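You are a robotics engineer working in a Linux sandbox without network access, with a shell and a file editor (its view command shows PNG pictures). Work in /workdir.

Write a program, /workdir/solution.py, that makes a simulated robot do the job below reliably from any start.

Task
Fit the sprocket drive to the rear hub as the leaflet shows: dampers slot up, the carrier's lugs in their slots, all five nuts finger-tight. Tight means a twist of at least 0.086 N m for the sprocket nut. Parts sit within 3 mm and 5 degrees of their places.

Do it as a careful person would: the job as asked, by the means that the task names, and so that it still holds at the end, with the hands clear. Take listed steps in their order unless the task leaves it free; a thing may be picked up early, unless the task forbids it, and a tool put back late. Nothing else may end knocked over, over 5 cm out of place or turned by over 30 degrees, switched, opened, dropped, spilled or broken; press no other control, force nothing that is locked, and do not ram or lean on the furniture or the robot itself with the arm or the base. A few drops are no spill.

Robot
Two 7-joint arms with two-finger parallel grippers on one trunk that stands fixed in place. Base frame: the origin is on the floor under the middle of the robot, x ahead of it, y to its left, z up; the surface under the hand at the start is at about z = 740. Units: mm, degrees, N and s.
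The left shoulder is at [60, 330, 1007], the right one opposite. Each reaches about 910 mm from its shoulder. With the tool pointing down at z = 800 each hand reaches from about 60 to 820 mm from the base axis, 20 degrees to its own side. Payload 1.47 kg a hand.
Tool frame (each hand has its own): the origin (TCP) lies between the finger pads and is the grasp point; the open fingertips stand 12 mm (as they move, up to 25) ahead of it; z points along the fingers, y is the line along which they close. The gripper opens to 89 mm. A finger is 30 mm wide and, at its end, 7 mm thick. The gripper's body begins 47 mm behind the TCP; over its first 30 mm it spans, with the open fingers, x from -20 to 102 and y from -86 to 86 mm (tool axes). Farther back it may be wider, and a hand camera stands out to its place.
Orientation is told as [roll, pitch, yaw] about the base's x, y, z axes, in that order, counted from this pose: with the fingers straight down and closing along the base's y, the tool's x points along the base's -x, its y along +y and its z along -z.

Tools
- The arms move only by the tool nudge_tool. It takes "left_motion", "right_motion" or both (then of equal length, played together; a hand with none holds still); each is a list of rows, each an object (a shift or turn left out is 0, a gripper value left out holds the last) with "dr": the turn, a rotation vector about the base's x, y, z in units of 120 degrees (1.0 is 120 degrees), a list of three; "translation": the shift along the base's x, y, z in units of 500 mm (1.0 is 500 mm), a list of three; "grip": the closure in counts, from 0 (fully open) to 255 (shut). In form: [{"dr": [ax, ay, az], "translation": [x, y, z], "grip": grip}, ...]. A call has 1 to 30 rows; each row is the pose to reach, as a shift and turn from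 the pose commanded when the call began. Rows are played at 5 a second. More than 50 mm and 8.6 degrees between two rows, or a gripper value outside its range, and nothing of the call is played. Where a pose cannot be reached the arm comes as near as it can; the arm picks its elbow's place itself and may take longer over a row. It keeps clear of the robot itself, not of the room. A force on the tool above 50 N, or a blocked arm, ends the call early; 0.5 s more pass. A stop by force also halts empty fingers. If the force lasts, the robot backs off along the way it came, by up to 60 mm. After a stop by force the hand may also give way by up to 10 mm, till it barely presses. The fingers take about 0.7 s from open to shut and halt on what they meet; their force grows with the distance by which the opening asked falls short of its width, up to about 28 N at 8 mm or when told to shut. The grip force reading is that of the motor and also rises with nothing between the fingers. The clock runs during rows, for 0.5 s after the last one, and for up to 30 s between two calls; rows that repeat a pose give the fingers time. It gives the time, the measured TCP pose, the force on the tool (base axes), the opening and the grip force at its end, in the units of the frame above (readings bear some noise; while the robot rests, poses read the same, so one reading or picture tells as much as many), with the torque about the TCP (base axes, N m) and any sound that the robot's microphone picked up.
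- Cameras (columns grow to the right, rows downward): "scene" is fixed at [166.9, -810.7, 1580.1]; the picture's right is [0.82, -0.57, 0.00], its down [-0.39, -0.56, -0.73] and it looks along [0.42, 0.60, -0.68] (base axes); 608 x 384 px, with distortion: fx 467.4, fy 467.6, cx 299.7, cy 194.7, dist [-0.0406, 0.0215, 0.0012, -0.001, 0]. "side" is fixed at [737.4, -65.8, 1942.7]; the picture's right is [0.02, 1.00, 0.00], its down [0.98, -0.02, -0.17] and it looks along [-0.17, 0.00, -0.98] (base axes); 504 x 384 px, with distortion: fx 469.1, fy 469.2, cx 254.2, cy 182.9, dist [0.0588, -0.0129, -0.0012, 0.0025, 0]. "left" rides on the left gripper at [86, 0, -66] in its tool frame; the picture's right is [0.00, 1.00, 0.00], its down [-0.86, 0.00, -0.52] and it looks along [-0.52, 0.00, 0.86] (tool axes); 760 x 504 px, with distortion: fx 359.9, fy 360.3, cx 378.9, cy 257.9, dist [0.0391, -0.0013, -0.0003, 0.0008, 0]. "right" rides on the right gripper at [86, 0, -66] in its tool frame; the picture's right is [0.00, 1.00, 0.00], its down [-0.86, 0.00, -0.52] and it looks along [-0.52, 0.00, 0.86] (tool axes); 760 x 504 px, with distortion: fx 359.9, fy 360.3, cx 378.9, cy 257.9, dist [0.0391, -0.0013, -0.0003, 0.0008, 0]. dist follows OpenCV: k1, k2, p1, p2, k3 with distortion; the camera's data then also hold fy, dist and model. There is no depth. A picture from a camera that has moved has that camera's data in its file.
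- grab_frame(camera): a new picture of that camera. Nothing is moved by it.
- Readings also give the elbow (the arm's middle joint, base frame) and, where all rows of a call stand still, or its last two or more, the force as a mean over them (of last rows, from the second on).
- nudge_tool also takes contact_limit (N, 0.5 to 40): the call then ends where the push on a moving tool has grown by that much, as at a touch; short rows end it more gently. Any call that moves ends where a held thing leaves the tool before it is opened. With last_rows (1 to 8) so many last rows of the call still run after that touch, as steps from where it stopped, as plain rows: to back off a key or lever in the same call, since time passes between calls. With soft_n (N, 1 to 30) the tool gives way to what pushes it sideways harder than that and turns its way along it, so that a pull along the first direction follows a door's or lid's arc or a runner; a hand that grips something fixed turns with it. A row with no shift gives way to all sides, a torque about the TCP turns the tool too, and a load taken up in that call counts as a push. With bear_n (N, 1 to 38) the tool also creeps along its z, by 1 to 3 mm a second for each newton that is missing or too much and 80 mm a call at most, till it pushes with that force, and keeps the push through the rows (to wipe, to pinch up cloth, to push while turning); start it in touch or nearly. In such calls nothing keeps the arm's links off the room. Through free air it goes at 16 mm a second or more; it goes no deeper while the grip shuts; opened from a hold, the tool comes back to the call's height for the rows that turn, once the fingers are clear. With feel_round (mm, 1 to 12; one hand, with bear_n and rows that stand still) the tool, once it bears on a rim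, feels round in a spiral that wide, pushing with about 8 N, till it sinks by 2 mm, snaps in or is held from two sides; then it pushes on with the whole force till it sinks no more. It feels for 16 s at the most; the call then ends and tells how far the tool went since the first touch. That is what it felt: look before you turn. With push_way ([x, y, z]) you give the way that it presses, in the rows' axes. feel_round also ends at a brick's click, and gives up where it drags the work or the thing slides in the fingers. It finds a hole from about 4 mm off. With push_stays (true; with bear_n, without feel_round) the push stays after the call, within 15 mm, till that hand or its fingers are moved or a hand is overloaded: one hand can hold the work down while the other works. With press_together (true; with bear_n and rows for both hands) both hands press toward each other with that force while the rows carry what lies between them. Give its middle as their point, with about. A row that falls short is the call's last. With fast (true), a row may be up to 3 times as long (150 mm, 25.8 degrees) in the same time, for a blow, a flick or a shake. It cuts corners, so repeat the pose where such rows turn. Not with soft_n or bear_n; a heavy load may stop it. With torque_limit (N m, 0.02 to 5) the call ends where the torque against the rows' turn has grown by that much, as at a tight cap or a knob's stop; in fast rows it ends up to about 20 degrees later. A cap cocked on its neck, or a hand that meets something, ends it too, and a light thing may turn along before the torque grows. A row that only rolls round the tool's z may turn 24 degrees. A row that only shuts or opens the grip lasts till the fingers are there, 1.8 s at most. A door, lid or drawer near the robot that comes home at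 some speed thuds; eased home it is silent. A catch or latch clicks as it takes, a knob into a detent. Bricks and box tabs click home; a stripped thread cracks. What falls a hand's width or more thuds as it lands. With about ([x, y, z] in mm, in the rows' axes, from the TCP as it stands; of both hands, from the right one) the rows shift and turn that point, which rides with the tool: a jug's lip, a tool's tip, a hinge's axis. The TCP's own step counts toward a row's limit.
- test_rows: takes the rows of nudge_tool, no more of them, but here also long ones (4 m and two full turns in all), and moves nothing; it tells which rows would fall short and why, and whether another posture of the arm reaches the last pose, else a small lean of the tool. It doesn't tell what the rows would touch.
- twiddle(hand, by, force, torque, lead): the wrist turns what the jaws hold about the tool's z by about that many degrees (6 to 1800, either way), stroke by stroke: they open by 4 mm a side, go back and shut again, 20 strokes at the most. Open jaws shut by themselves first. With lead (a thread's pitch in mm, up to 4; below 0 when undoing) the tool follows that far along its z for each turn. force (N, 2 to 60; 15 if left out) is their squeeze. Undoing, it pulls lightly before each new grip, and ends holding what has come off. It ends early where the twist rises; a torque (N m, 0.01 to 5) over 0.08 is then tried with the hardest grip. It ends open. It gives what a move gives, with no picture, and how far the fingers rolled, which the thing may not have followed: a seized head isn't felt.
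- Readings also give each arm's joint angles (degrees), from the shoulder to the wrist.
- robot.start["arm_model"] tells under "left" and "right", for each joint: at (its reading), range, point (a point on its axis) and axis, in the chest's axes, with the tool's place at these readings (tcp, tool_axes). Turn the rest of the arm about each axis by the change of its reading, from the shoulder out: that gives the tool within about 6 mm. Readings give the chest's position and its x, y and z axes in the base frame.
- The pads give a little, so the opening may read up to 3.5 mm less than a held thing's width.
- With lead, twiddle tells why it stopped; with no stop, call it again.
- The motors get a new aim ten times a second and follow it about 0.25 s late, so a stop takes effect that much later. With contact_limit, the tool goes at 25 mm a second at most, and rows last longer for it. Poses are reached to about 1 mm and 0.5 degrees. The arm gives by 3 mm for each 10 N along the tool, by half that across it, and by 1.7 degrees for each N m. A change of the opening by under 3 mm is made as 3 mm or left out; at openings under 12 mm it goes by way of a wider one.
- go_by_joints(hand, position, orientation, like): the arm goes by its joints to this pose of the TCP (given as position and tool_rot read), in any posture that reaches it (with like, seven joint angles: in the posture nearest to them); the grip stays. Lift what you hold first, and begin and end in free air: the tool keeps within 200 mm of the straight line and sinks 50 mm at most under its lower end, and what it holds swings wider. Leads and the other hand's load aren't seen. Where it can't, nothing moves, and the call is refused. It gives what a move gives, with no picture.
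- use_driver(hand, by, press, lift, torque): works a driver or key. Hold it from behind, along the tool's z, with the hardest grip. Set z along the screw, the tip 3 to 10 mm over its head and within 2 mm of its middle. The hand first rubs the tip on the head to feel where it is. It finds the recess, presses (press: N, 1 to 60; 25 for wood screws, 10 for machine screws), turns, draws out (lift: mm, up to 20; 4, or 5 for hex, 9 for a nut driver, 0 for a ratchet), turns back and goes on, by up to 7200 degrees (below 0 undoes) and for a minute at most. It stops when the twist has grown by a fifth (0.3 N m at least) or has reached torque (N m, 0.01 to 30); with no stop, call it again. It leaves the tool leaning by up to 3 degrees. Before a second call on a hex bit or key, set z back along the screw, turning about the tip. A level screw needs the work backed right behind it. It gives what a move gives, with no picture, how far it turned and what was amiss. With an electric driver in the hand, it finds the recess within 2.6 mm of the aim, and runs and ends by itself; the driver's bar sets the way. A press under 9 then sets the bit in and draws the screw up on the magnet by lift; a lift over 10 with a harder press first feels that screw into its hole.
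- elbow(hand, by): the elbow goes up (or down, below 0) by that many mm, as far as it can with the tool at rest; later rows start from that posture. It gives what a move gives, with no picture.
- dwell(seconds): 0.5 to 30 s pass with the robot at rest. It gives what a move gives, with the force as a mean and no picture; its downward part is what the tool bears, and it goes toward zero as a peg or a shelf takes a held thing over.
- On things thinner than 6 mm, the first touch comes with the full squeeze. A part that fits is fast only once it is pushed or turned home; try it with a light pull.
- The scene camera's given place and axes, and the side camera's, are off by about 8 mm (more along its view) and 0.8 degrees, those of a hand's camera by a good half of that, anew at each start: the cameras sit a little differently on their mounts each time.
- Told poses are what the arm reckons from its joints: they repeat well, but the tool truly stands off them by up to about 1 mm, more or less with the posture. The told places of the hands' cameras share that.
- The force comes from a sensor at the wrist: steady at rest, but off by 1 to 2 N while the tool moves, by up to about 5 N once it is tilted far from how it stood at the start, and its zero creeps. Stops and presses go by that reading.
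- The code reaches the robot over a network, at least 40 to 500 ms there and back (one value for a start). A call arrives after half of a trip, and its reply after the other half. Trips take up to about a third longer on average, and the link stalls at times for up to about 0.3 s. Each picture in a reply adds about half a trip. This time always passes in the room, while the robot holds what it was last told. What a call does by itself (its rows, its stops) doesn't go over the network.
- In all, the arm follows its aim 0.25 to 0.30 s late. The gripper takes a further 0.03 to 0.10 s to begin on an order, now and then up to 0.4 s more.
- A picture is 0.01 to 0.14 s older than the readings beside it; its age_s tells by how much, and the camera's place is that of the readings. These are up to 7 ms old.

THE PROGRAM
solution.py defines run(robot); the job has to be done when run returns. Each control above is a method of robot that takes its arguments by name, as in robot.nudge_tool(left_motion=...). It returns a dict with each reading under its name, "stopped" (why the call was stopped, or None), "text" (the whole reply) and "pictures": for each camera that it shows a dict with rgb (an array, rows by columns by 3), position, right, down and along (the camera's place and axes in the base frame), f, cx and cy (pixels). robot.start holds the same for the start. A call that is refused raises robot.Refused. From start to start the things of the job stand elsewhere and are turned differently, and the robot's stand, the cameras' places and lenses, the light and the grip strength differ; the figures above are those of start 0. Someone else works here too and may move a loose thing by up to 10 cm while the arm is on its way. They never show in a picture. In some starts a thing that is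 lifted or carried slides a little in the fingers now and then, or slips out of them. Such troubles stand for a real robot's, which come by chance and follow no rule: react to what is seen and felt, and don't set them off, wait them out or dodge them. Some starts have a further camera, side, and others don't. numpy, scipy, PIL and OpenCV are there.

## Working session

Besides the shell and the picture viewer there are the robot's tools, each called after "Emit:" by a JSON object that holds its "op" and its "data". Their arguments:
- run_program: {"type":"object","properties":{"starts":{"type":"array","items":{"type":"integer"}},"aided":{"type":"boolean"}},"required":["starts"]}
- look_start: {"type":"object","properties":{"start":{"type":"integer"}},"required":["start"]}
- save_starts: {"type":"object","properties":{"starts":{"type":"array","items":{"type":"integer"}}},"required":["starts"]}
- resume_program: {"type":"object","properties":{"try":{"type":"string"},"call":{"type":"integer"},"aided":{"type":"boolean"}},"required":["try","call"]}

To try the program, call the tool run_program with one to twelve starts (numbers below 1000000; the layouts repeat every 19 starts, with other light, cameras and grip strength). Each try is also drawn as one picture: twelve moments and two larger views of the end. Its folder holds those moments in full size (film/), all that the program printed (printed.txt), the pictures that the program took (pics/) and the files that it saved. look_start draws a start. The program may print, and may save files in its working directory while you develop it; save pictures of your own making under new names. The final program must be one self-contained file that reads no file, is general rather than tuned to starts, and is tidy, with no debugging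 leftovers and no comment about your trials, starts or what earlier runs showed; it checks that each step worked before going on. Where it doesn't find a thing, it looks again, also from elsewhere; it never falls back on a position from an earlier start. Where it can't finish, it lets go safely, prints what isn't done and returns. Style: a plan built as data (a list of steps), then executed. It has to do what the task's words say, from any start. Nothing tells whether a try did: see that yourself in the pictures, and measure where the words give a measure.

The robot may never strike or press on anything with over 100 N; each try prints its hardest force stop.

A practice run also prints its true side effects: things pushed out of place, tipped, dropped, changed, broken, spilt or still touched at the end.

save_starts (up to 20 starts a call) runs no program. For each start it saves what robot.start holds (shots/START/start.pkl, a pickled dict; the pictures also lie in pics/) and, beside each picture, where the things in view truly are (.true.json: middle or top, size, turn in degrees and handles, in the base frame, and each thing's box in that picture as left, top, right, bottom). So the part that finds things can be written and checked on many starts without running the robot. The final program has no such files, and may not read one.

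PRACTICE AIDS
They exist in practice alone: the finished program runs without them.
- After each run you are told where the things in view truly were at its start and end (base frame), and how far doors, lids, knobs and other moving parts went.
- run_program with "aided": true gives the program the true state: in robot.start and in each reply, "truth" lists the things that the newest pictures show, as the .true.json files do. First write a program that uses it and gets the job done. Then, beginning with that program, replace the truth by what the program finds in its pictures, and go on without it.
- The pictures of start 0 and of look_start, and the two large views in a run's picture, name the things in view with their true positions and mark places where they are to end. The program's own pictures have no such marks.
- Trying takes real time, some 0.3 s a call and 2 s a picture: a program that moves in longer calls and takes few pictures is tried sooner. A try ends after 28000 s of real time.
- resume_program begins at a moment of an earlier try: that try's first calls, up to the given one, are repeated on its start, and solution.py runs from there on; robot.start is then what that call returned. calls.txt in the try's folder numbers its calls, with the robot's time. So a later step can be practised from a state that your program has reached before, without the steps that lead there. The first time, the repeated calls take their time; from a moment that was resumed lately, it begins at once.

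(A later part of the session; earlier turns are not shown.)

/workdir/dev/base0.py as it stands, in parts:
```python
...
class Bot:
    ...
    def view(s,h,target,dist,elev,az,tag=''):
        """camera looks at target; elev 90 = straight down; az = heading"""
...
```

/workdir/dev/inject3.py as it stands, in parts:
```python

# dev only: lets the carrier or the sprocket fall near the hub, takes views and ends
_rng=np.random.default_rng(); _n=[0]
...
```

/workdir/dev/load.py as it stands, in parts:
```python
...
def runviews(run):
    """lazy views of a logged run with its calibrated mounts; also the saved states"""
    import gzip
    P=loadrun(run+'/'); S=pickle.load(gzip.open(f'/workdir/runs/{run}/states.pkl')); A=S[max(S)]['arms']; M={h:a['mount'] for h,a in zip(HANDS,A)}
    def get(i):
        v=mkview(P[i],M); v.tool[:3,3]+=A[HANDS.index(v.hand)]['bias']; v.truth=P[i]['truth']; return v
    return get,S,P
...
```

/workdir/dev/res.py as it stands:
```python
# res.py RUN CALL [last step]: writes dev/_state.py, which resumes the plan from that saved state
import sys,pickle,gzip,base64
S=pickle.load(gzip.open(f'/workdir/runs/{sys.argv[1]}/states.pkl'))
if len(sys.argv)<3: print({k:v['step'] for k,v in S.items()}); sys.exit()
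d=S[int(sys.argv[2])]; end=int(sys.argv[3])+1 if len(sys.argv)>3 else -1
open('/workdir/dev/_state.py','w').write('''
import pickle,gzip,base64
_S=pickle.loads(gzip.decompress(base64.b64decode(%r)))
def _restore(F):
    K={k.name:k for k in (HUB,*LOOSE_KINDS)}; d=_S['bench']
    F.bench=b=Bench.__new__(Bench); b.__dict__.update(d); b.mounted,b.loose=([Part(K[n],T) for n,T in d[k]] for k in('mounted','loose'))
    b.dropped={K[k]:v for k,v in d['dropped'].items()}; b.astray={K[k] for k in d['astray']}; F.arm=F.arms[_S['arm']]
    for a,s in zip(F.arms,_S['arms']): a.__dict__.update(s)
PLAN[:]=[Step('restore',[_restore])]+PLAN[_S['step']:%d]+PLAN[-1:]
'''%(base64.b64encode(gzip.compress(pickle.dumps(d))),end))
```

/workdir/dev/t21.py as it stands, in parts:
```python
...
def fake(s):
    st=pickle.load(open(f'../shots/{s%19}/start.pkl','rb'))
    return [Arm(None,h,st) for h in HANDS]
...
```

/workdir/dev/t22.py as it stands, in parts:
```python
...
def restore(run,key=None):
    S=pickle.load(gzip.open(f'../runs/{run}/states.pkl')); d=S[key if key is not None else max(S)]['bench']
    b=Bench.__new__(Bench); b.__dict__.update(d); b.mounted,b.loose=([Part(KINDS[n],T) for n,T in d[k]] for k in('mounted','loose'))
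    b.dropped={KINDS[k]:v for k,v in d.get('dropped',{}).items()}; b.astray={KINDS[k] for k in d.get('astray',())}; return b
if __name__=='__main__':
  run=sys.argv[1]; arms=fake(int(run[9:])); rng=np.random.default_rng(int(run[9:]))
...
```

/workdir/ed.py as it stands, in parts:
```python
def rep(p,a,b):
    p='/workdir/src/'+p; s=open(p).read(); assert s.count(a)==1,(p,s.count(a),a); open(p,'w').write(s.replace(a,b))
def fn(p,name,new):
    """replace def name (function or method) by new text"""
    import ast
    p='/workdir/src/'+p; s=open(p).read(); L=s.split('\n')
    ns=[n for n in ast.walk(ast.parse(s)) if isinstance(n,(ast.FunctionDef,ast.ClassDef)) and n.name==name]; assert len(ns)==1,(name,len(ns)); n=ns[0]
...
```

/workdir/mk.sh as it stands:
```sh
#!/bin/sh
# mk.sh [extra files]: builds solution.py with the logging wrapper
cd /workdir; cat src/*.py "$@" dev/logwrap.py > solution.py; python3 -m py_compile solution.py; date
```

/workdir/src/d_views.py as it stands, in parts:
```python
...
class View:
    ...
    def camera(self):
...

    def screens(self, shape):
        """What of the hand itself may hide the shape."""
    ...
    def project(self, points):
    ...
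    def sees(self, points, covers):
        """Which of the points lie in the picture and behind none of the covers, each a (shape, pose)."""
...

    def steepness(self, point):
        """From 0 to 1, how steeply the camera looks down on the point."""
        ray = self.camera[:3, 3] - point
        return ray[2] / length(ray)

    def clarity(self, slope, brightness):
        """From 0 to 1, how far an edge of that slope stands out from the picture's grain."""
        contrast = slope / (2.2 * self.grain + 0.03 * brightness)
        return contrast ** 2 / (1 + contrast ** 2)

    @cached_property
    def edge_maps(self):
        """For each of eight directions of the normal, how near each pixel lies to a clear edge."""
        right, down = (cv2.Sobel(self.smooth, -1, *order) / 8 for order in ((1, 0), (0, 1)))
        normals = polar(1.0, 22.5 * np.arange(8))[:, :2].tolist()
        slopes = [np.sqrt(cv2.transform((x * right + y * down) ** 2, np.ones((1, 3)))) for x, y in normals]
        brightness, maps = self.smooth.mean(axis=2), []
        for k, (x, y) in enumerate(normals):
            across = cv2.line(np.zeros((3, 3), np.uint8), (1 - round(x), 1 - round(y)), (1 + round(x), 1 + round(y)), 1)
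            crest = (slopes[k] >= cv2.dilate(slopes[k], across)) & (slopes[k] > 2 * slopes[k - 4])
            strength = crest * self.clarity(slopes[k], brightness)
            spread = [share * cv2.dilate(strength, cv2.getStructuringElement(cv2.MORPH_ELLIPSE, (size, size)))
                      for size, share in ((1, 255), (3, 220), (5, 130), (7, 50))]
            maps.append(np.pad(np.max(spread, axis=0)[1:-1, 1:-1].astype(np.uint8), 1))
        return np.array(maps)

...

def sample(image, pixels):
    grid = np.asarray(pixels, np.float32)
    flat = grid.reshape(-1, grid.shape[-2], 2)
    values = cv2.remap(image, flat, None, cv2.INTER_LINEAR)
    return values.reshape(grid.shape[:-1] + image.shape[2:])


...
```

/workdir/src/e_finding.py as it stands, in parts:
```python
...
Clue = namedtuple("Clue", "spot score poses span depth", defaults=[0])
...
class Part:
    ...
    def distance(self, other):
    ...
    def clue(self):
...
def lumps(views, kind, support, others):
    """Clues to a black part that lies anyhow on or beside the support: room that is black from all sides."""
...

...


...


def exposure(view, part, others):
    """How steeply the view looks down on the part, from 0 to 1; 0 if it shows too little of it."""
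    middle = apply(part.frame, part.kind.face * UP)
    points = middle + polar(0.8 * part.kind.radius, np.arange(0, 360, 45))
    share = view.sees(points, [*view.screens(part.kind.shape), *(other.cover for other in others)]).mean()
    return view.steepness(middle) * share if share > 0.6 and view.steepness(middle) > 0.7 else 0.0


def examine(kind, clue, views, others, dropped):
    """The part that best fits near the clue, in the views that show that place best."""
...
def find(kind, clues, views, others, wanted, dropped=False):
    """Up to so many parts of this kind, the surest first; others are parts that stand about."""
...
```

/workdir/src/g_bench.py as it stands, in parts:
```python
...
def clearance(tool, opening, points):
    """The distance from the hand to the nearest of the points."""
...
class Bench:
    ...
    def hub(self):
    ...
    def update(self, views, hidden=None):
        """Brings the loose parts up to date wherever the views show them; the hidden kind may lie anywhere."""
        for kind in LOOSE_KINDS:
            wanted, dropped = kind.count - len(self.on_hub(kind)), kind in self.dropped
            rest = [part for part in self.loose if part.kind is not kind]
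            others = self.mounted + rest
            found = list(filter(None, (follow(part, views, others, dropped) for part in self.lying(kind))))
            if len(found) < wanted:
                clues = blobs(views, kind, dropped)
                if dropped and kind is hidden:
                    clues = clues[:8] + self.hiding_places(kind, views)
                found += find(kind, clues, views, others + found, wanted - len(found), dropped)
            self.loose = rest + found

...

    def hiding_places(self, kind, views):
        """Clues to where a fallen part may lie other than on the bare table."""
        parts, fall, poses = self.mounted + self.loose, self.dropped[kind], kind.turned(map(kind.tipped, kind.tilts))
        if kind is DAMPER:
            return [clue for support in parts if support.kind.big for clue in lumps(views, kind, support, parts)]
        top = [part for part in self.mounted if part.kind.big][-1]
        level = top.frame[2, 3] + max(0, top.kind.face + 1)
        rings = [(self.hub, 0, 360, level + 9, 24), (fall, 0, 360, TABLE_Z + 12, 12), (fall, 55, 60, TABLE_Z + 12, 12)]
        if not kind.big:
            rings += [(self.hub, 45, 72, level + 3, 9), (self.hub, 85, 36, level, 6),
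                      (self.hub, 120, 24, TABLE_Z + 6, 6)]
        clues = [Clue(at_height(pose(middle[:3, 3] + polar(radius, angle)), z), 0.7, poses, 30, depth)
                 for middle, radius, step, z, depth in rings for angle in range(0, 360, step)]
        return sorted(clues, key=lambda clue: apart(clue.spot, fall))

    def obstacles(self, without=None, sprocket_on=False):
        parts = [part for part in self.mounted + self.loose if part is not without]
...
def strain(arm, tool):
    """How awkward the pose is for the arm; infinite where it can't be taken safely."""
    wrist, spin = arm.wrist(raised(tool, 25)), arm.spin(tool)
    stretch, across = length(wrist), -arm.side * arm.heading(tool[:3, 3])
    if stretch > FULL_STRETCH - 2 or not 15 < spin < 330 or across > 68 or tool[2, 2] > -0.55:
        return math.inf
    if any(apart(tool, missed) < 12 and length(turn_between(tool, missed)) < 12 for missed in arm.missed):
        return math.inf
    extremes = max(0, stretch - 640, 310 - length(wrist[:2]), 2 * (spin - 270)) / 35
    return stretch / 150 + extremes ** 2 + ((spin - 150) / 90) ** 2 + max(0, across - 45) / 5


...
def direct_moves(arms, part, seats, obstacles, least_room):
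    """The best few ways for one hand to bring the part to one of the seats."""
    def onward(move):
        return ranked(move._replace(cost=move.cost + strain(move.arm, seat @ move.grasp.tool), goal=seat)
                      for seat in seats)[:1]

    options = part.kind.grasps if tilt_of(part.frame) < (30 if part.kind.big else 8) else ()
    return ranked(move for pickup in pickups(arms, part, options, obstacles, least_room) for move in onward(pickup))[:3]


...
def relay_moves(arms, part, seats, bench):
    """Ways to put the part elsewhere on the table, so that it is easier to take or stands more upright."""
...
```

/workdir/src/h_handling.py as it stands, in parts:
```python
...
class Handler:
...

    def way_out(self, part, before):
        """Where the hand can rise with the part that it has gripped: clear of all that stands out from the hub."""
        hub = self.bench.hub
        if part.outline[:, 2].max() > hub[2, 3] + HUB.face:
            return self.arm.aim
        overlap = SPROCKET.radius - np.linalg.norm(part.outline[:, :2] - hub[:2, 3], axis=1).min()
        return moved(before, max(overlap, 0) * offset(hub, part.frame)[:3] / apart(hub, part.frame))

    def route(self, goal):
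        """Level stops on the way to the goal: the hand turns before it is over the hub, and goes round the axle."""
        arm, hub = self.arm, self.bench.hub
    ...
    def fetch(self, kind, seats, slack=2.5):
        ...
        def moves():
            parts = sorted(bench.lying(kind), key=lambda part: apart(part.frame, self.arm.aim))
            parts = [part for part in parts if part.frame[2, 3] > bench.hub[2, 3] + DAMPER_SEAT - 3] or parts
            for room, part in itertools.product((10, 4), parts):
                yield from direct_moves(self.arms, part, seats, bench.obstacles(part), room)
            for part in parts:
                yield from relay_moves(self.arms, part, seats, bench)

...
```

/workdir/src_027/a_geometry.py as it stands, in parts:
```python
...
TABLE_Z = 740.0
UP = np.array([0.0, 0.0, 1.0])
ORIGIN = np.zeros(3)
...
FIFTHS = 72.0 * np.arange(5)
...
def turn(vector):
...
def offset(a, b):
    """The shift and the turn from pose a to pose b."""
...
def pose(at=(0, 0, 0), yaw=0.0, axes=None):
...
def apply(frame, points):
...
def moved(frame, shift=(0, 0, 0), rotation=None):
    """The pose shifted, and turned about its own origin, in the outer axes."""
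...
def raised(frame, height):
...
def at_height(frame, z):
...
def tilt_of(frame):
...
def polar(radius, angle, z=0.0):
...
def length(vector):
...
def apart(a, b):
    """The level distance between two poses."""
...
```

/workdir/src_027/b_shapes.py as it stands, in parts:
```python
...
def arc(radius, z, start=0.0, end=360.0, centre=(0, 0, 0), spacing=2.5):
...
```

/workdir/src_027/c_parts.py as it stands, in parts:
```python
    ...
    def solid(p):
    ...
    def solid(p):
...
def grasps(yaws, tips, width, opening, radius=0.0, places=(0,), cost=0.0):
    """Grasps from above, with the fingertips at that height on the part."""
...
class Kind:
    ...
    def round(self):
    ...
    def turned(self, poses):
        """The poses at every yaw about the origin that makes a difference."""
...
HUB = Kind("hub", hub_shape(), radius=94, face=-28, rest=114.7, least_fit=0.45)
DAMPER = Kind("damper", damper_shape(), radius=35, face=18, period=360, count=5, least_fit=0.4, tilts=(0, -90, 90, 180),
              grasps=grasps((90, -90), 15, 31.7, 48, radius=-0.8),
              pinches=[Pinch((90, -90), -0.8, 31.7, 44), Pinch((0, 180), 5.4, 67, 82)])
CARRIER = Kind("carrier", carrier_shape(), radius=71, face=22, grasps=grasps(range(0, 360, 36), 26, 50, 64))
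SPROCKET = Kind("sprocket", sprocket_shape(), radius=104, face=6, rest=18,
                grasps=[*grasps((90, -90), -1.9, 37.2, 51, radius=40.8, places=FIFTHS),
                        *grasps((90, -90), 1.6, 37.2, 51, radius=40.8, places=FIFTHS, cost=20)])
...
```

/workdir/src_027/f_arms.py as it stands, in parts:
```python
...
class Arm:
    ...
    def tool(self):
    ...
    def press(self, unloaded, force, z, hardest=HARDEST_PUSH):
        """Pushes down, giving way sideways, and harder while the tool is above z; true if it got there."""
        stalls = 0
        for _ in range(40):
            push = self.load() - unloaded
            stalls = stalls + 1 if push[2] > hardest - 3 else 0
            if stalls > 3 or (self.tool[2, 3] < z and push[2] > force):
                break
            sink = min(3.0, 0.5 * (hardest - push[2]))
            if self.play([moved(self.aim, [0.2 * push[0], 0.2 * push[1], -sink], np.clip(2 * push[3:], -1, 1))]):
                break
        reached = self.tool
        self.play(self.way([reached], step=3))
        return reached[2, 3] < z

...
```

View /workdir/v/a.png

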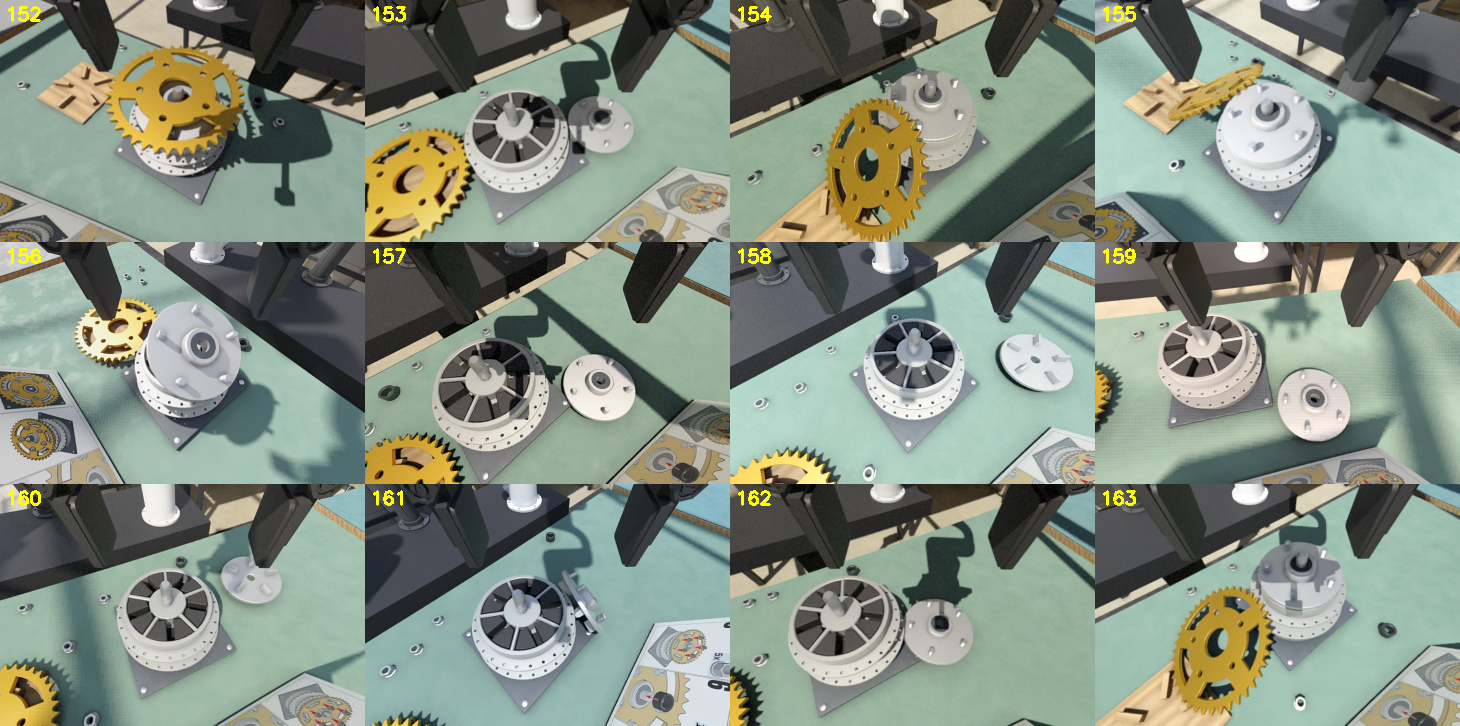

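```bash
cd /workdir; cat > e.py <<'E'
from ed import *
rep('d_views.py','''

def sample(image, pixels):''','''
    @cached_property
    def yellowness(self):
        red, _, blue = np.log(self.smooth + 10).transpose(2, 0, 1)
        return np.clip((red - blue - 0.15) / 0.4, 0, 1)


def sample(image, pixels):''')
rep('e_finding.py','''def exposure(view, part, others):''','''def silhouette(view, kind, hub):
    """For each pixel, from 0 to 1, how likely it shows the big part; before the hub, the carrier can't be told."""
    if kind is SPROCKET:
        return view.yellowness
    stack = apply(hub, np.vstack([arc(72, 0), arc(88, -26), arc(94, -70)])[:, :3])
    return cv2.fillConvexPoly(1 - view.table_likeness - view.blackness,
                              cv2.convexHull(view.project(stack).astype(np.int32)), 0.5)


def slants(views, kind, hub):
    """Clues to a big part that leans on the hub: the discs that fill its silhouettes best, bred from random ones."""
    views = sorted(views, key=lambda view: length(view.camera[:3, 3] - hub[:3, 3]))[:11]
    images, chance = [cv2.blur(silhouette(view, kind, hub) - 0.5, (3, 3)) for view in views], np.random.default_rng(0)
    points = np.vstack([arc(share * kind.radius, kind.face - 3, spacing=20)[:, :3] for share in (0.5, 0.92, 1.04)])
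    signs = np.where(kind.shape.solid(points), 1.0, -1.0)
    for height in (-45, 25):
        discs = np.r_[hub[:3, 3] + height * UP, ORIGIN] + chance.uniform(-1, 1, (6000, 6)) * [200, 200, 45, 65, 65, 0]
        for scatter in (14, 10, 7, 5, 3.5, 2.5, 1.5, 1, 0):
            places = points @ turn(discs[:, 3:]).transpose(0, 2, 1) + discs[:, None, :3]
            scores = sum(sample(image, view.project(places)) @ signs for view, image in zip(views, images))
            best = discs[np.argsort(-scores)[:40]]
            discs = np.repeat(best, 40, axis=0) + scatter * chance.normal(size=(1600, 6)) * [1, 1, 1, 1, 1, 0]
        yield Clue(pose(best[0, :3]), 0.7, [pose(disc[:3] - best[0, :3], axes=turn(disc[3:])) @ spun
                                            for disc in best[::8] for spun in kind.turned([pose()])], 6, 6)


def exposure(view, part, others):''')
E
python3 e.py; cd dev; cat > t27.py <<'E'
from t22 import *
from multiprocessing import Pool
C=[('030_start152','sprocket',(590,-161,883)),('030_start154','sprocket',(519,18,819)),('030_start155','sprocket',(588,-201,809)),('030_start163','sprocket',(490,-24,795)),('027_start137','sprocket',(485,-62,865)),('022_start114','sprocket',(532,-129,863)),
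('030_start156','carrier',(450,31,895)),('030_start161','carrier',(496,110,805)),('030_start162','carrier',(615,197,766)),('022_start117','carrier',None),('030_start153','carrier',(542,273,760)),('030_start160','carrier',(419,425,760))]
def job(c):
    run,kn,tr=c; K=KINDS[kn]; get,S,P=runviews(run); b=restore(run)
    V=[get(i) for i in range(len(P)-(11 if run[:3]=='030' else 8),len(P))]; out=[]; ims=[]
    t0=time.time()
    for cl in slants(V,K,b.hub):
        g=cl.spot@cl.poses[0]; mid=lambda T:apply(T,[0,0,3.5 if K is SPROCKET else 20.4])
        p=examine(K,cl,V,b.mounted,True)
        out.append(f"[{(mid(g)-(tr or 0)).round()} t{tilt_of(g):.0f} -> "+(f"{(mid(p.frame)-(tr or 0)).round()} t{tilt_of(p.frame):.0f} fit {p.fit:.2f}]" if p else 'None]'))
    return f"{run[-3:]} {kn[:3]} {' '.join(out)} {time.time()-t0:.0f}s".replace('. ',' ').replace('.]',']').replace('  ',' ')
if __name__=='__main__':
    for l in Pool(2).imap(job,[c for c in C if not sys.argv[1:] or c[0][-3:] in sys.argv[1:]]): print(l,flush=True)
E
OMP_NUM_THREADS=1 timeout 570 python3 t27.py
```

```text
152 spr [[0 2 3] t1 -> [0 0 0] t0 fit 0.91] [[-1 2 4] t1 -> [0 0 0] t0 fit 0.91] 14s
154 spr [[-0 1 4] t35 -> [1 0 0] t38 fit 0.94] [[-0 2 5] t35 -> [1 0 0] t38 fit 0.94] 11s
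155 spr [[-0 0 2] t34 -> [ 1 -0 -1] t36 fit 0.92] [[-0 -0 1] t33 -> [ 1 -0 -1] t36 fit 0.92] 10s
163 spr [[1 0 2] t25 -> [ 1 0 -1] t26 fit 0.95] [[0 1 2] t25 -> [ 1 0 -1] t26 fit 0.95] 9s
137 spr [[-1 2 3] t23 -> [-0 0 -0] t25 fit 0.92] [[-1 1 3] t23 -> [-0 0 -0] t25 fit 0.92] 13s
114 spr [[-1 0 1] t33 -> [ 0 -1 -1] t35 fit 0.85] [[ 0 -0 2] t33 -> [ 0 -1 -1] t35 fit 0.85] 14s
156 car [[ 34 -183 -96] t56 -> [ 40 -177 -91] t56 fit 0.29] [[-3 2 6] t28 -> [-0 -1 -0] t27 fit 0.85] 8s
161 car [[170 -50 -0] t102 -> [160 -40 -3] t97 fit 0.31] [[179 -63 -2] t106 -> [175 -60 -2] t107 fit 0.33] 5s
162 car [[1 1 4] t4 -> [ 0 -0 -1] t6 fit 0.84] [[-1 -4 14] t20 -> [ 0 0 12] t8 fit 0.35] 7s
117 car [[640 65 813] t54 -> [639 65 803] t55 fit 0.51] [[ 611 -237 807] t85 -> [ 606 -234 800] t84 fit 0.35] 7s
153 car [[ 1 -1 6] t2 -> [-0 -0 -0] t1 fit 0.77] [[ -84 -318  38] t124 -> [ -73 -317  36] t57 fit 0.32] 8s
160 car [[-0 -3 7] t4 -> [-1 -0 1] t1 fit 0.52] [[ 233 -115  52] t78 -> [ 234 -114  56] t80 fit 0.34] 7s
```

```bash
cd /workdir && cat > e.py <<'E'
from ed import *
rep('e_finding.py','''    signs = np.where(kind.shape.solid(points), 1.0, -1.0)
''','''    weights = kind.shape.solid(points) - kind.shape.solid(points).mean()
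''')
rep('e_finding.py','@ signs for','@ weights for')
E
python3 e.py; cd dev; OMP_NUM_THREADS=1 timeout 570 python3 t27.py; python3 pics.py 022_start117/ 0.42 4 -8 -7 -6 -5 -4 -3 -2 -1
```

```text
152 spr [[0 2 3] t1 -> [0 0 0] t0 fit 0.91] [[0 2 3] t0 -> [0 0 0] t0 fit 0.91] 15s
154 spr [[-1 2 5] t35 -> [1 0 0] t38 fit 0.94] [[-1 2 6] t35 -> [1 1 0] t38 fit 0.96] 11s
155 spr [[-0 1 3] t34 -> [ 1 -0 -1] t36 fit 0.92] [[-1 1 3] t33 -> [ 1 -0 -1] t36 fit 0.92] 11s
163 spr [[1 1 2] t25 -> [ 1 0 -1] t26 fit 0.95] [[1 1 2] t24 -> [ 1 0 -1] t26 fit 0.95] 10s
137 spr [[-1 1 2] t23 -> [-0 0 -0] t25 fit 0.92] [[-1 1 3] t23 -> [-0 0 -0] t25 fit 0.92] 13s
114 spr [[-0 -0 2] t33 -> [ 0 -1 -1] t35 fit 0.85] [[-0 -1 2] t33 -> [-0 -1 -0] t35 fit 0.87] 12s
156 car [[ 35 -183 -90] t58 -> [ 43 -174 -94] t54 fit 0.32] [[-2 1 5] t27 -> [-0 -1 -0] t27 fit 0.85] 8s
161 car [[8 4 1] t63 -> [0 1 1] t62 fit 0.80] [[ -60 -112  57] t13 -> [ -53 -109  48] t7 fit 0.47] 7s
162 car [[ 1 -0 4] t4 -> [ 0 -0 -1] t6 fit 0.84] [[ 0 -2 12] t6 -> [ 0 -1 -1] t6 fit 0.82] 6s
117 car [[640 64 815] t54 -> [639 65 803] t55 fit 0.50] [[640 64 814] t53 -> [640 66 802] t54 fit 0.51] 7s
153 car [[ 1 -1 5] t2 -> [-0 -0 -0] t1 fit 0.76] [[ -73 -316  43] t57 -> [ -73 -317  36] t57 fit 0.32] 7s
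160 car [[-0 -4 8] t4 -> [-1 -0 1] t1 fit 0.52] [[ 4 -13 33] t36 -> [ 3 -6 29] t36 fit 0.23] 6s
```

View /workdir/v/a.png

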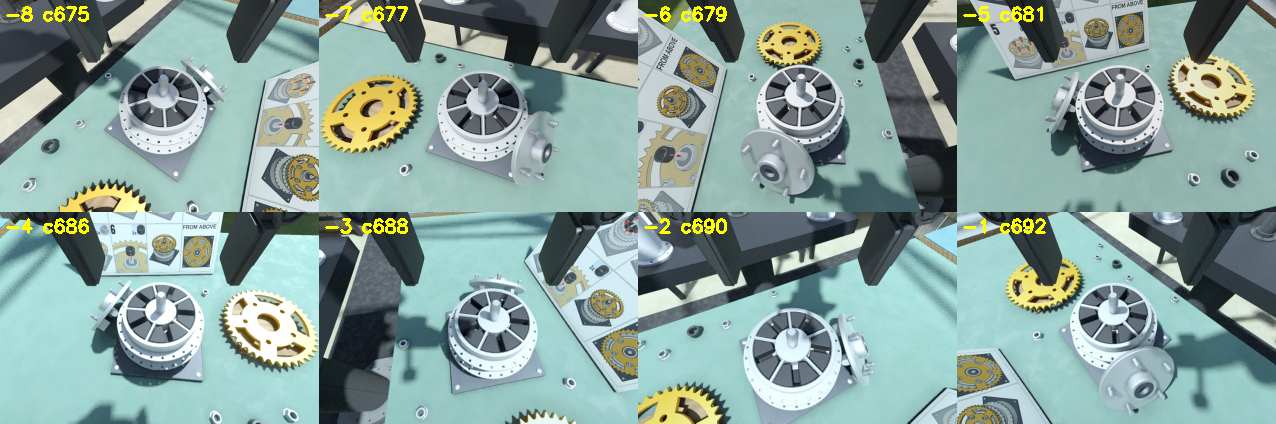

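```bash
cd /workdir && cat > e.py <<'E'
from ed import *
fn('e_finding.py','slants','''
def slants(views, kind, fall, hub):
    """Clues to a big part that lies aslant: the discs that fill its silhouettes best, bred from random ones."""
    views = sorted(views, key=lambda view: length(view.camera[:3, 3] - fall[:3, 3]))[:11]
    images, chance = [cv2.blur(silhouette(view, kind, hub) - 0.5, (3, 3)) for view in views], np.random.default_rng()
    points = np.vstack([arc(share * kind.radius, kind.face - 3, spacing=20)[:, :3] for share in (0.5, 0.92, 1.04)])
    weights = kind.shape.solid(points) - kind.shape.solid(points).mean()
    for height in (20, 70, 130):
        discs = chance.uniform(-1, 1, (6000, 6)) * [200, 200, 35, 65, 65, 0] + [*fall[:2, 3], TABLE_Z + height, 0, 0, 0]
        for scatter in (14, 10, 7, 5, 3.5, 2.5, 1.5, 1, 0):
            places = points @ turn(discs[:, 3:]).transpose(0, 2, 1) + discs[:, None, :3]
            scores = sum(sample(image, view.project(places)) @ weights for view, image in zip(views, images))
            best = discs[np.argsort(-scores)[:40]]
            discs = np.repeat(best, 40, axis=0) + scatter * chance.normal(size=(1600, 6)) * [1, 1, 1, 1, 1, 0]
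        attitudes = [pose(axes=turn(disc[3:])) @ spun for disc in best[::14] for spun in kind.turned([pose()])]
        yield Clue(pose(best[0, :3] - 5 * UP), 0.7, attitudes, 7.5, 9)
''')
fn('e_finding.py','exposure','''
def exposure(view, part, others):
    """How squarely the view looks down on the part, from 0 to 1; 0 if it shows too little of it."""
    middle = apply(part.frame, part.kind.face * UP)
    points = middle + polar(0.8 * part.kind.radius, np.arange(0, 360, 45))
    share = view.sees(points, [*view.screens(part.kind.shape), *(other.cover for other in others)]).mean()
    steepness = view.steepness(middle, UP + part.kind.big * part.frame[:3, 2])
    return steepness * share if share > 0.6 and steepness > 0.7 else 0.0
''')
fn('d_views.py','steepness','''
    def steepness(self, point, up=UP):
        """From 0 to 1, how steeply the camera looks down on the point."""
        ray = self.camera[:3, 3] - point
        return ray @ up / (length(ray) * length(up))
''')
fn('g_bench.py','hiding_places','''
    def hiding_places(self, kind, views):
        """Clues to where a fallen part may lie other than flat on the bare table."""
        parts, fall, poses = self.mounted + self.loose, self.dropped[kind], kind.turned(map(kind.tipped, kind.tilts))
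        if kind.big:
            return list(slants(views, kind, fall, self.hub))
        if kind is DAMPER:
            return [clue for support in parts if support.kind.big for clue in lumps(views, kind, support, parts)]
        top = [part for part in self.mounted if part.kind.big][-1]
        level = top.frame[2, 3] + max(0, top.kind.face + 1)
        rings = [(fall, 0, 360, TABLE_Z + 12, 12), (fall, 55, 60, TABLE_Z + 12, 12), (self.hub, 0, 360, level + 9, 24),
                 (self.hub, 45, 72, level + 3, 9), (self.hub, 85, 36, level, 6), (self.hub, 120, 24, TABLE_Z + 6, 6)]
        clues = [Clue(at_height(pose(middle[:3, 3] + polar(radius, angle)), z), 0.7, poses, 30, depth)
                 for middle, radius, step, z, depth in rings for angle in range(0, 360, step)]
        return sorted(clues, key=lambda clue: apart(clue.spot, fall))
''')
rep('g_bench.py','clues = clues[:8] + self','clues = clues[:0 if kind.big else 8] + self')
rep('g_bench.py','or tool[2, 2] > -0.55:','or tool[2, 2] > -0.4:')
rep('g_bench.py','(30 if part.kind.big else 8)','(45 if part.kind is SPROCKET else 8)')
fn('h_handling.py','way_out','''
    def way_out(self, part, before):
        """Where the hand can rise with the part that it has gripped: clear of all that stands out from the hub."""
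        hub, outline = self.bench.hub, part.outline
        low = outline[:, 2] < hub[2, 3] + HUB.face
        if low.mean() < 0.4:
            return self.arm.aim
        overlap = SPROCKET.radius - np.linalg.norm(outline[low, :2] - hub[:2, 3], axis=1).min()
        return moved(before, max(overlap, 0) * offset(hub, part.frame)[:3] / apart(hub, part.frame))
''')
E
python3 e.py; cd dev; cat > t28.py <<'E'
from t27 import *
def job(c):
    run,kn,tr=c; K=KINDS[kn]; get,S,P=runviews(run); b=restore(run); arms=fake(int(run[9:]))
    V=[get(i) for i in range(len(P)-(11 if run[:3]=='030' else 8),len(P))]; t0=time.time()
    f=find(K,b.hiding_places(K,V),V,b.mounted+b.loose,1,True)
    if not f: return run+' not found'
    p=f[0]; b.loose.append(p); H=b.hub; t1=time.time()
    seats=[H@pose([0,0,-16 if K is CARRIER else 25],36+y) for y in FIFTHS]
    m=(direct_moves(arms,p,seats,b.obstacles(p),10) or direct_moves(arms,p,seats,b.obstacles(p),4) or [None])[0]; how='direct'
    if not m: m=next(relay_moves(arms,p,seats,b),None); how='relay'
    return f"{run[-3:]} {kn[:3]} t{tilt_of(p.frame):.0f} fit {p.fit:.2f} {how} {ds(m)} low {np.mean(p.outline[:,2]<H[2,3]-28):.2f} {t1-t0:.0f}s {time.time()-t1:.0f}s"
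if __name__=='__main__':
    for l in Pool(2).imap(job,[c for c in C if not sys.argv[1:] or c[0][-3:] in sys.argv[1:]]): print(l,flush=True)
E
OMP_NUM_THREADS=1 timeout 570 python3 t28.py; cd ..; ./lc.sh 030 159 149 156 | cut -c1-150;  ./lc.sh 027 136 221 227 | cut -c1-150; for s in 154 156 161; do python3 dev/res.py 030_start$s; done
```

```text
030_start152 not found
154 spr t38 fit 0.94 direct l19lean38 low 0.53 8s 0s
155 spr t36 fit 0.92 direct r19lean36 low 0.66 3s 0s
163 spr t26 fit 0.95 direct l16lean26 low 0.87 6s 0s
137 spr t25 fit 0.92 relay r35lean25 low 0.00 12s 0s
022_start114 not found
156 car t27 fit 0.85 relay l16lean27 low 0.00 10s 0s
161 car t62 fit 0.80 relay l13lean62 low 0.64 5s 0s
162 car t6 fit 0.84 direct l13lean6 low 1.00 5s 0s
117 car t58 fit 0.78 relay l15lean58 low 0.71 5s 0s
153 car t1 fit 0.77 direct l10 low 1.00 6s 0s
030_start160 not found
 #149 l [505.7,184.3,890.6] -161.8 F [-2.6,-0.3,10.6] o 19.9 0.3 j 37 
 #150 l [506.3,184.2,890.1] -161.8 F [-1.9,-0.4,13.9] o 19.9 0.0 j 37 
 #151 l [506.7,183.8,889.8] -161.8 F [-4.0,-0.1,17.9] o 20.3 1.8 j 38 
 #152 l [506.0,184.8,882.2] -161.6 F [0.8,0.2,9.1] o 20.3 0.0 j 38 
 #153 l [505.9,184.9,882.3] -161.7 F [-2.6,0.2,15.9] o 18.3 1.0 j 38 
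 #154 l [506.3,184.7,880.0] [-0.3,-1.1,-161.7] F [-0.1,-0.1,0.6] o 17.9 0.0 j 38 @1 the force on the tool passed its limit at 50 N (the readings are f
 #155 l [506.3,184.8,880.1] [-0.3,-1.1,-161.7] F [-0.3,-0.2,0.8] o 17.9 0.2 j 38 
 #156 l [504.9,185.1,923.9] -161.8 F [0.5,0.0,0.4] o 17.9 0.0 j 36 
STEP [4] fit damper 3,slot up call 156
 #221 l [556.2,-66.3,892.0] -161.9 F [-2.6,1.3,16.8] o 18.7 4.8 j 65 
 #222 l [556.6,-66.6,890.3] -162.0 F [-2.6,2.1,19.3] o 20.3 1.2 j 65 
 #223 l [556.7,-66.7,889.9] -162.0 F [-2.1,2.1,22.1] o 20.3 1.7 j 65 
 #224 l [556.6,-66.6,886.2] -161.9 F [-0.1,0.4,20.0] o 20.3 1.4 j 65 
 #225 l [556.7,-66.9,885.6] -161.9 F [-1.1,1.3,23.6] o 20.8 1.9 j 65 
 #226 l [556.6,-66.3,880.3] [0.0,-1.1,-161.8] F [-1.7,1.0,2.1] o 19.2 0.1 j 65 @1 the force on the tool passed its limit at 50 N (the readings are fro
 #227 l [556.7,-66.1,880.3] [0.0,-1.1,-161.9] F [-1.6,0.4,1.4] o 19.2 0.0 j 65 
{0: 0, 51: 1, 63: 2, 100: 3, 141: 4, 180: 5, 217: 6, 272: 7, 298: 8, 316: 8}
{0: 0, 52: 2, 90: 3, 128: 4, 169: 5, 206: 6, 244: 7, 263: 7}
{0: 0, 52: 1, 83: 2, 138: 3, 176: 4, 212: 5, 247: 6, 286: 7, 305: 7}
```

```bash
cd /workdir; cat > e.py <<'E'
from ed import *
rep('f_arms.py','sink = min(3.0, 0.5 * (hardest - push[2]))','sink = min(3.0 if push[2] < 12 else 1.5, 0.5 * (hardest - push[2]))')
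rep('f_arms.py','''        stalls = 0
        for _ in range(40):''','''        stalls = 0
        for _ in range(50):''')
E
python3 e.py; cd dev; cat > a.py <<'E'
from t27 import *
for run,kn,tr in [C[0],C[5],C[4]]:
    K=KINDS[kn]; get,S,P=runviews(run); b=restore(run); arms=fake(int(run[9:]))
    V=[get(i) for i in range(len(P)-(11 if run[:3]=='030' else 8),len(P))]
    print(run,b.dropped[K][:3,3].round(),[p.kind.name[:3] for p in b.mounted+b.loose if p.kind.big],tr)
    for cl in b.hiding_places(K,V):
        p=examine(K,cl,V,b.mounted+b.loose,True); print(' ',cl.spot[:3,3].round(),p and (p.frame[:3,3].round(),round(p.fit,2),round(min(p.distance(o) for o in b.mounted+b.loose if not o.kind.big))))
O=b.obstacles()
for g in K.grasps[:10]:
    T=p.frame@g.tool; print([round(min(strain(a,T),99)) for a in arms],[round(clearance(t,g.opening,O),1) for t in (T,T@pose(-35*UP),raised(T@pose(-35*UP),30))],end='; ')
E
OMP_NUM_THREADS=2 python3 a.py
```

```text
030_start152 [ 595. -144.  940.] ['hub', 'car'] (590, -161, 883)
  [ 585. -159.  857.] (array([ 588., -160.,  871.]), 0.39, 48)
  [ 590. -159.  878.] (array([ 590., -161.,  880.]), 0.91, 56)
  [ 590. -160.  878.] (array([ 590., -161.,  880.]), 0.91, 56)
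022_start114 [ 596. -143.  916.] ['hub', 'car'] (532, -129, 863)
  [ 534. -129.  857.] (array([ 534., -130.,  860.]), 0.88, 50)
  [ 534. -130.  858.] (array([ 534., -130.,  860.]), 0.88, 50)
  [ 534. -130.  857.] (array([ 534., -130.,  860.]), 0.88, 50)
027_start137 [443.  -3. 915.] ['hub', 'car'] (485, -62, 865)
  [ 483. -112.  789.] (array([ 480., -109.,  797.]), 0.19, 78)
  [483. -59. 860.] (array([484., -60., 862.]), 0.92, 47)
  [483. -60. 859.] (array([484., -60., 862.]), 0.92, 47)
[8, 5] [0.0, 22.3, 49.5]; [99, 4] [0.0, 22.3, 49.5]; [7, 4] [0.0, 22.3, 49.5]; [6, 99] [0.0, 22.3, 49.5]; [20, 3] [0.0, 23.7, 50.8]; [6, 7] [0.0, 23.7, 50.8]; [99, 5] [0.0, 33.2, 51.9]; [99, 4] [0.0, 33.2, 51.9]; [99, 16] [0.0, 28.6, 50.1]; [99, 4] [0.0, 28.6, 50.1]; 
```

```bash
cd /workdir && cat > e.py <<'E'
from ed import *
fn('e_finding.py','slants','''
def slants(views, kind, fall, hub):
    """Clues to a big part that lies aslant: the discs that fill its silhouettes best, bred from random ones."""
    views = sorted(views, key=lambda view: length(view.camera[:3, 3] - fall[:3, 3]))[:11]
    images, chance = [cv2.blur(silhouette(view, kind, hub), (3, 3)) for view in views], np.random.default_rng()
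    points = np.vstack([arc(share * kind.radius, kind.face - 3, spacing=20)[:, :3] for share in (0.5, 0.92, 1.04)])
    inside = kind.shape.solid(points)
    weights = (inside / inside.sum() - ~inside / np.sum(~inside)) / len(views)
    for height in (20, 70, 130):
        discs = chance.uniform(-1, 1, (6000, 6)) * [200, 200, 35, 65, 65, 0] + [*fall[:2, 3], TABLE_Z + height, 0, 0, 0]
        for scatter in (14, 10, 7, 5, 3.5, 2.5, 1.5, 1, 0):
            places = points @ turn(discs[:, 3:]).transpose(0, 2, 1) + discs[:, None, :3]
            scores = sum(sample(image - 0.5, view.project(places)) @ weights for view, image in zip(views, images))
            best = discs[np.argsort(-scores)[:40]]
            discs = np.repeat(best, 40, axis=0) + scatter * chance.normal(size=(1600, 6)) * [1, 1, 1, 1, 1, 0]
        attitudes = [pose(axes=turn(disc[3:])) @ spun for disc in best[::14] for spun in kind.turned([pose()])]
        yield Clue(pose(best[0, :3] - 5 * UP), scores.max(), attitudes, 7.5, 9)
''')
rep('g_bench.py','return list(slants(views, kind, fall, self.hub))','return sorted(slants(views, kind, fall, self.hub), key=lambda clue: -clue.score)')
rep('h_handling.py','itertools.product((10, 4), parts)','itertools.product((10, 0.5 if kind.big else 4), parts)')
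E
python3 e.py; cd dev; OMP_NUM_THREADS=1 timeout 570 python3 t28.py 152 114 137 156 161 117; cd ..; python3 dev/res.py 027_start137 302 8 && ./mk.sh dev/_state.py
```

```text
152 spr t0 fit 0.91 relay NONE low 0.00 9s 0s
137 spr t25 fit 0.92 relay r35lean25 low 0.00 8s 0s
114 spr t35 fit 0.88 relay NONE low 0.12 7s 0s
156 car t27 fit 0.85 relay l16lean27 low 0.00 6s 0s
161 car t62 fit 0.80 relay l13lean62 low 0.64 5s 0s
022_start117 not found
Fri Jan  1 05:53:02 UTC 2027
```

Emit:
{"op": "resume_program", "data": {"try": "027_start137", "call": 302}}

```text
start 137: the program ran to its end; ended at 761 s after 99 calls; force stops 0; side effects: none; picture: runs/031_start137/film.png
truly, at the start (base frame, mm): rubber damper middle [330.0, 311.0, 751.0], turned -97.0 degrees; rubber damper middle [602.0, 445.0, 751.0], turned -159.0 degrees; rubber damper middle [319.0, 138.0, 751.0], turned -37.0 degrees; rubber damper middle [418.0, 429.0, 751.0], turned 135.0 degrees; rubber damper middle [405.0, 556.0, 751.0], turned 135.0 degrees; sprocket carrier middle [469.0, 278.0, 760.0], turned 79.0 degrees; rear sprocket middle [488.0, -213.0, 761.0], turned -86.0 degrees; axle collar middle [278.0, 23.0, 748.0], turned -149.0 degrees; sprocket nut middle [464.0, -374.0, 746.0], turned -154.0 degrees; sprocket nut middle [318.0, -153.0, 746.0], turned 7.0 degrees; sprocket nut middle [332.0, -349.0, 746.0], turned 78.0 degrees; sprocket nut middle [297.0, -413.0, 746.0], turned 131.0 degrees; sprocket nut middle [358.0, -404.0, 746.0], turned -90.0 degrees; sprocket rest middle [488.0, -213.0, 749.0], turned -86.0 degrees
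truly, at the end (base frame, mm): rubber damper middle [405.0, -15.0, 844.0], turned -162.0 degrees; rubber damper middle [422.0, 38.0, 844.0], turned 127.0 degrees; rubber damper middle [479.0, 38.0, 844.0], turned 54.0 degrees; rubber damper middle [495.0, -14.0, 844.0], turned -18.0 degrees; rubber damper middle [451.0, -48.0, 844.0], turned -90.0 degrees; sprocket carrier middle [450.0, 0.0, 860.0], turned 54.0 degrees; rear sprocket middle [451.0, 0.0, 867.0], turned -18.0 degrees; axle collar middle [278.0, 23.0, 748.0], turned -149.0 degrees; sprocket nut middle [464.0, -374.0, 746.0], turned -154.0 degrees; sprocket nut middle [318.0, -153.0, 746.0], turned 7.0 degrees; sprocket nut middle [332.0, -349.0, 746.0], turned 78.0 degrees; sprocket nut middle [297.0, -413.0, 746.0], turned 131.0 degrees; sprocket nut middle [358.0, -404.0, 746.0], turned -90.0 degrees
```

```bash
cd /workdir && ./st.sh 031 200 14; python3 dev/res.py 030_start154 316 8 && ./mk.sh dev/_state.py
```

```text
== 031_start137 real 245 sim 760.9 1
#54 p22 new [(sprocket,[484,-60,862],25,.92)]
#62 p25 => (sprocket,[484,-60,862],25,.85)
#65 move right sprocket [484,-60,862] tilt 25 lean 25 w 37.2 -> [450,0,879] tilt 0 lean 0 cost 65
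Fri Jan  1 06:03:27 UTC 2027
```

Emit:
{"op": "resume_program", "data": {"try": "030_start154", "call": 316}}

```text
start 154: the program ran to its end; ended at 764 s after 95 calls; force stops 0; side effects: none; picture: runs/032_start154/film.png
truly, at the start (base frame, mm): rubber damper middle [518.0, 600.0, 751.0], turned 50.0 degrees; rubber damper middle [436.0, 403.0, 751.0], turned -123.0 degrees; rubber damper middle [560.0, 275.0, 751.0], turned -107.0 degrees; rubber damper middle [394.0, 525.0, 751.0], turned -27.0 degrees; rubber damper middle [312.0, 560.0, 751.0], turned -6.0 degrees; sprocket carrier middle [591.0, 395.0, 760.0], turned 93.0 degrees; rear sprocket middle [556.0, -92.0, 761.0], turned -81.0 degrees; axle collar middle [425.0, 299.0, 748.0], turned -13.0 degrees; sprocket nut middle [392.0, -167.0, 746.0], turned 156.0 degrees; sprocket nut middle [328.0, 155.0, 746.0], turned -79.0 degrees; sprocket nut middle [404.0, -57.0, 746.0], turned 104.0 degrees; sprocket nut middle [319.0, -229.0, 746.0], turned -1.0 degrees; sprocket nut middle [439.0, -310.0, 746.0], turned 98.0 degrees; sprocket rest middle [556.0, -92.0, 749.0], turned -81.0 degrees
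truly, at the end (base frame, mm): rubber damper middle [528.0, 188.0, 844.0], turned 55.0 degrees; rubber damper middle [455.0, 135.0, 844.0], turned -162.0 degrees; rubber damper middle [545.0, 136.0, 844.0], turned -18.0 degrees; rubber damper middle [501.0, 102.0, 844.0], turned -90.0 degrees; rubber damper middle [472.0, 188.0, 844.0], turned 126.0 degrees; sprocket carrier middle [500.0, 150.0, 860.0], turned 54.0 degrees; rear sprocket middle [501.0, 151.0, 867.0], turned -90.0 degrees; axle collar middle [505.0, 349.0, 748.0], turned -19.0 degrees; sprocket nut middle [392.0, -167.0, 746.0], turned 156.0 degrees; sprocket nut middle [328.0, 155.0, 746.0], turned -79.0 degrees; sprocket nut middle [404.0, -57.0, 746.0], turned 104.0 degrees; sprocket nut middle [319.0, -229.0, 746.0], turned -1.0 degrees; sprocket nut middle [439.0, -310.0, 746.0], turned 98.0 degrees
```

```bash
cd /workdir && ./st.sh 032 200 14
```

```text
== 032_start154 real 206 sim 763.9 1
#53 p22 new [(sprocket,[520,21,816],38,.96)]
#59 p25 => (sprocket,[520,21,816],38,.94)
#62 move left sprocket [520,20,816] tilt 38 lean 38 w 37.2 -> [500,150,880] tilt 0 lean 0 cost 19
```

```bash
cd /workdir; cd dev; sed -i 's/b.obstacles(p),4) or \[None\]/b.obstacles(p),.5) or [None]/' t28.py; OMP_NUM_THREADS=1 timeout 570 python3 t28.py 114 117; cd ..; python3 dev/res.py 022_start114; python3 dev/res.py 030_start156 263 7 && ./mk.sh dev/_state.py
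```

```text
114 spr t35 fit 0.88 direct r36lean35 low 0.12 8s 0s
022_start117 not found
{0: 0, 51: 1, 99: 2, 137: 3, 178: 4, 215: 5, 251: 6, 308: 7, 334: 8, 351: 8, 454: 8, 502: 8, 550: 8, 598: 8, 646: 8, 694: 8}
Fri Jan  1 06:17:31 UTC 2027
```

Emit:
{"op": "resume_program", "data": {"try": "030_start156", "call": 263}}

```text
start 156: the program ran to its end; ended at 855 s after 140 calls; force stops 0; side effects: none; picture: runs/033_start156/film.png
truly, at the start (base frame, mm): rubber damper middle [330.0, 311.0, 751.0], turned -97.0 degrees; rubber damper middle [602.0, 445.0, 751.0], turned -159.0 degrees; rubber damper middle [319.0, 138.0, 751.0], turned -37.0 degrees; rubber damper middle [418.0, 429.0, 751.0], turned 135.0 degrees; rubber damper middle [405.0, 556.0, 751.0], turned 135.0 degrees; sprocket carrier middle [469.0, 278.0, 760.0], turned 79.0 degrees; rear sprocket middle [488.0, -213.0, 761.0], turned -86.0 degrees; axle collar middle [278.0, 23.0, 748.0], turned -149.0 degrees; sprocket nut middle [464.0, -374.0, 746.0], turned -154.0 degrees; sprocket nut middle [318.0, -153.0, 746.0], turned 7.0 degrees; sprocket nut middle [332.0, -349.0, 746.0], turned 78.0 degrees; sprocket nut middle [297.0, -413.0, 746.0], turned 131.0 degrees; sprocket nut middle [358.0, -404.0, 746.0], turned -90.0 degrees
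truly, at the end (base frame, mm): rubber damper middle [405.0, -15.0, 844.0], turned -161.0 degrees; rubber damper middle [422.0, 38.0, 844.0], turned 126.0 degrees; rubber damper middle [478.0, 38.0, 844.0], turned 54.0 degrees; rubber damper middle [495.0, -15.0, 844.0], turned -17.0 degrees; rubber damper middle [451.0, -48.0, 844.0], turned -90.0 degrees; sprocket carrier middle [450.0, 0.0, 860.0], turned 54.0 degrees; rear sprocket middle [488.0, -213.0, 761.0], turned -86.0 degrees; axle collar middle [278.0, 23.0, 748.0], turned -149.0 degrees; sprocket nut middle [464.0, -374.0, 746.0], turned -154.0 degrees; sprocket nut middle [318.0, -153.0, 746.0], turned 7.0 degrees; sprocket nut middle [332.0, -349.0, 746.0], turned 78.0 degrees; sprocket nut middle [297.0, -413.0, 746.0], turned 131.0 degrees; sprocket nut middle [358.0, -404.0, 746.0], turned -90.0 degrees
```

```bash
cd /workdir && ./st.sh 033 200 14; python3 dev/res.py 030_start161 305 7 && ./mk.sh dev/_state.py
```

```text
== 033_start156 real 272 sim 855.0 1
#54 p22 new [(carrier,[450,21,877],27,.85)]
#60 p25 => (carrier,[450,21,877],27,.85)
#63 move left carrier [450,21,877] tilt 27 lean 27 w 50 -> [640,330,740] tilt 0 lean 0 cost 16
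#81 p30 new [(carrier,[641,330,740],0,.86)]
#87 p33 => (carrier,[641,330,740],0,.82)
#97 ! the carrier got away.
#106 p38 new [(carrier,[641,324,740],0,.87)]
#112 p41 => (carrier,[640,324,740],0,.85)
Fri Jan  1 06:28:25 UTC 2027
```

Emit:
{"op": "resume_program", "data": {"try": "030_start161", "call": 305}}

```text
start 161: the program ran to its end; ended at 978 s after 114 calls; force stops 0; side effects: none; picture: runs/034_start161/film.png
truly, at the start (base frame, mm): rubber damper middle [575.0, 403.0, 751.0], turned -137.0 degrees; rubber damper middle [373.0, 235.0, 751.0], turned 152.0 degrees; rubber damper middle [276.0, 106.0, 751.0], turned -140.0 degrees; rubber damper middle [370.0, 345.0, 751.0], turned 102.0 degrees; rubber damper middle [276.0, 400.0, 751.0], turned -101.0 degrees; sprocket carrier middle [519.0, 260.0, 760.0], turned 12.0 degrees; rear sprocket middle [487.0, -311.0, 761.0], turned -93.0 degrees; axle collar middle [266.0, 254.0, 748.0], turned 35.0 degrees; sprocket nut middle [392.0, -169.0, 746.0], turned -161.0 degrees; sprocket nut middle [577.0, -106.0, 746.0], turned -60.0 degrees; sprocket nut middle [313.0, -233.0, 746.0], turned 0.0 degrees; sprocket nut middle [357.0, -467.0, 746.0], turned -171.0 degrees; sprocket nut middle [334.0, -304.0, 746.0], turned 81.0 degrees
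truly, at the end (base frame, mm): rubber damper middle [450.0, -48.0, 844.0], turned -90.0 degrees; rubber damper middle [422.0, 38.0, 844.0], turned 126.0 degrees; rubber damper middle [405.0, -14.0, 844.0], turned -161.0 degrees; rubber damper middle [478.0, 38.0, 844.0], turned 54.0 degrees; rubber damper middle [496.0, -14.0, 844.0], turned -18.0 degrees; sprocket carrier middle [450.0, 0.0, 860.0], turned 54.0 degrees; rear sprocket middle [487.0, -311.0, 761.0], turned -93.0 degrees; axle collar middle [266.0, 254.0, 748.0], turned 35.0 degrees; sprocket nut middle [310.0, -180.0, 746.0], turned -120.0 degrees; sprocket nut middle [280.0, -120.0, 746.0], turned 44.0 degrees; sprocket nut middle [313.0, -233.0, 746.0], turned 0.0 degrees; sprocket nut middle [357.0, -467.0, 746.0], turned -171.0 degrees; sprocket nut middle [334.0, -304.0, 746.0], turned 81.0 degrees; sprocket rest middle [487.0, -311.0, 749.0], turned -93.0 degrees
```

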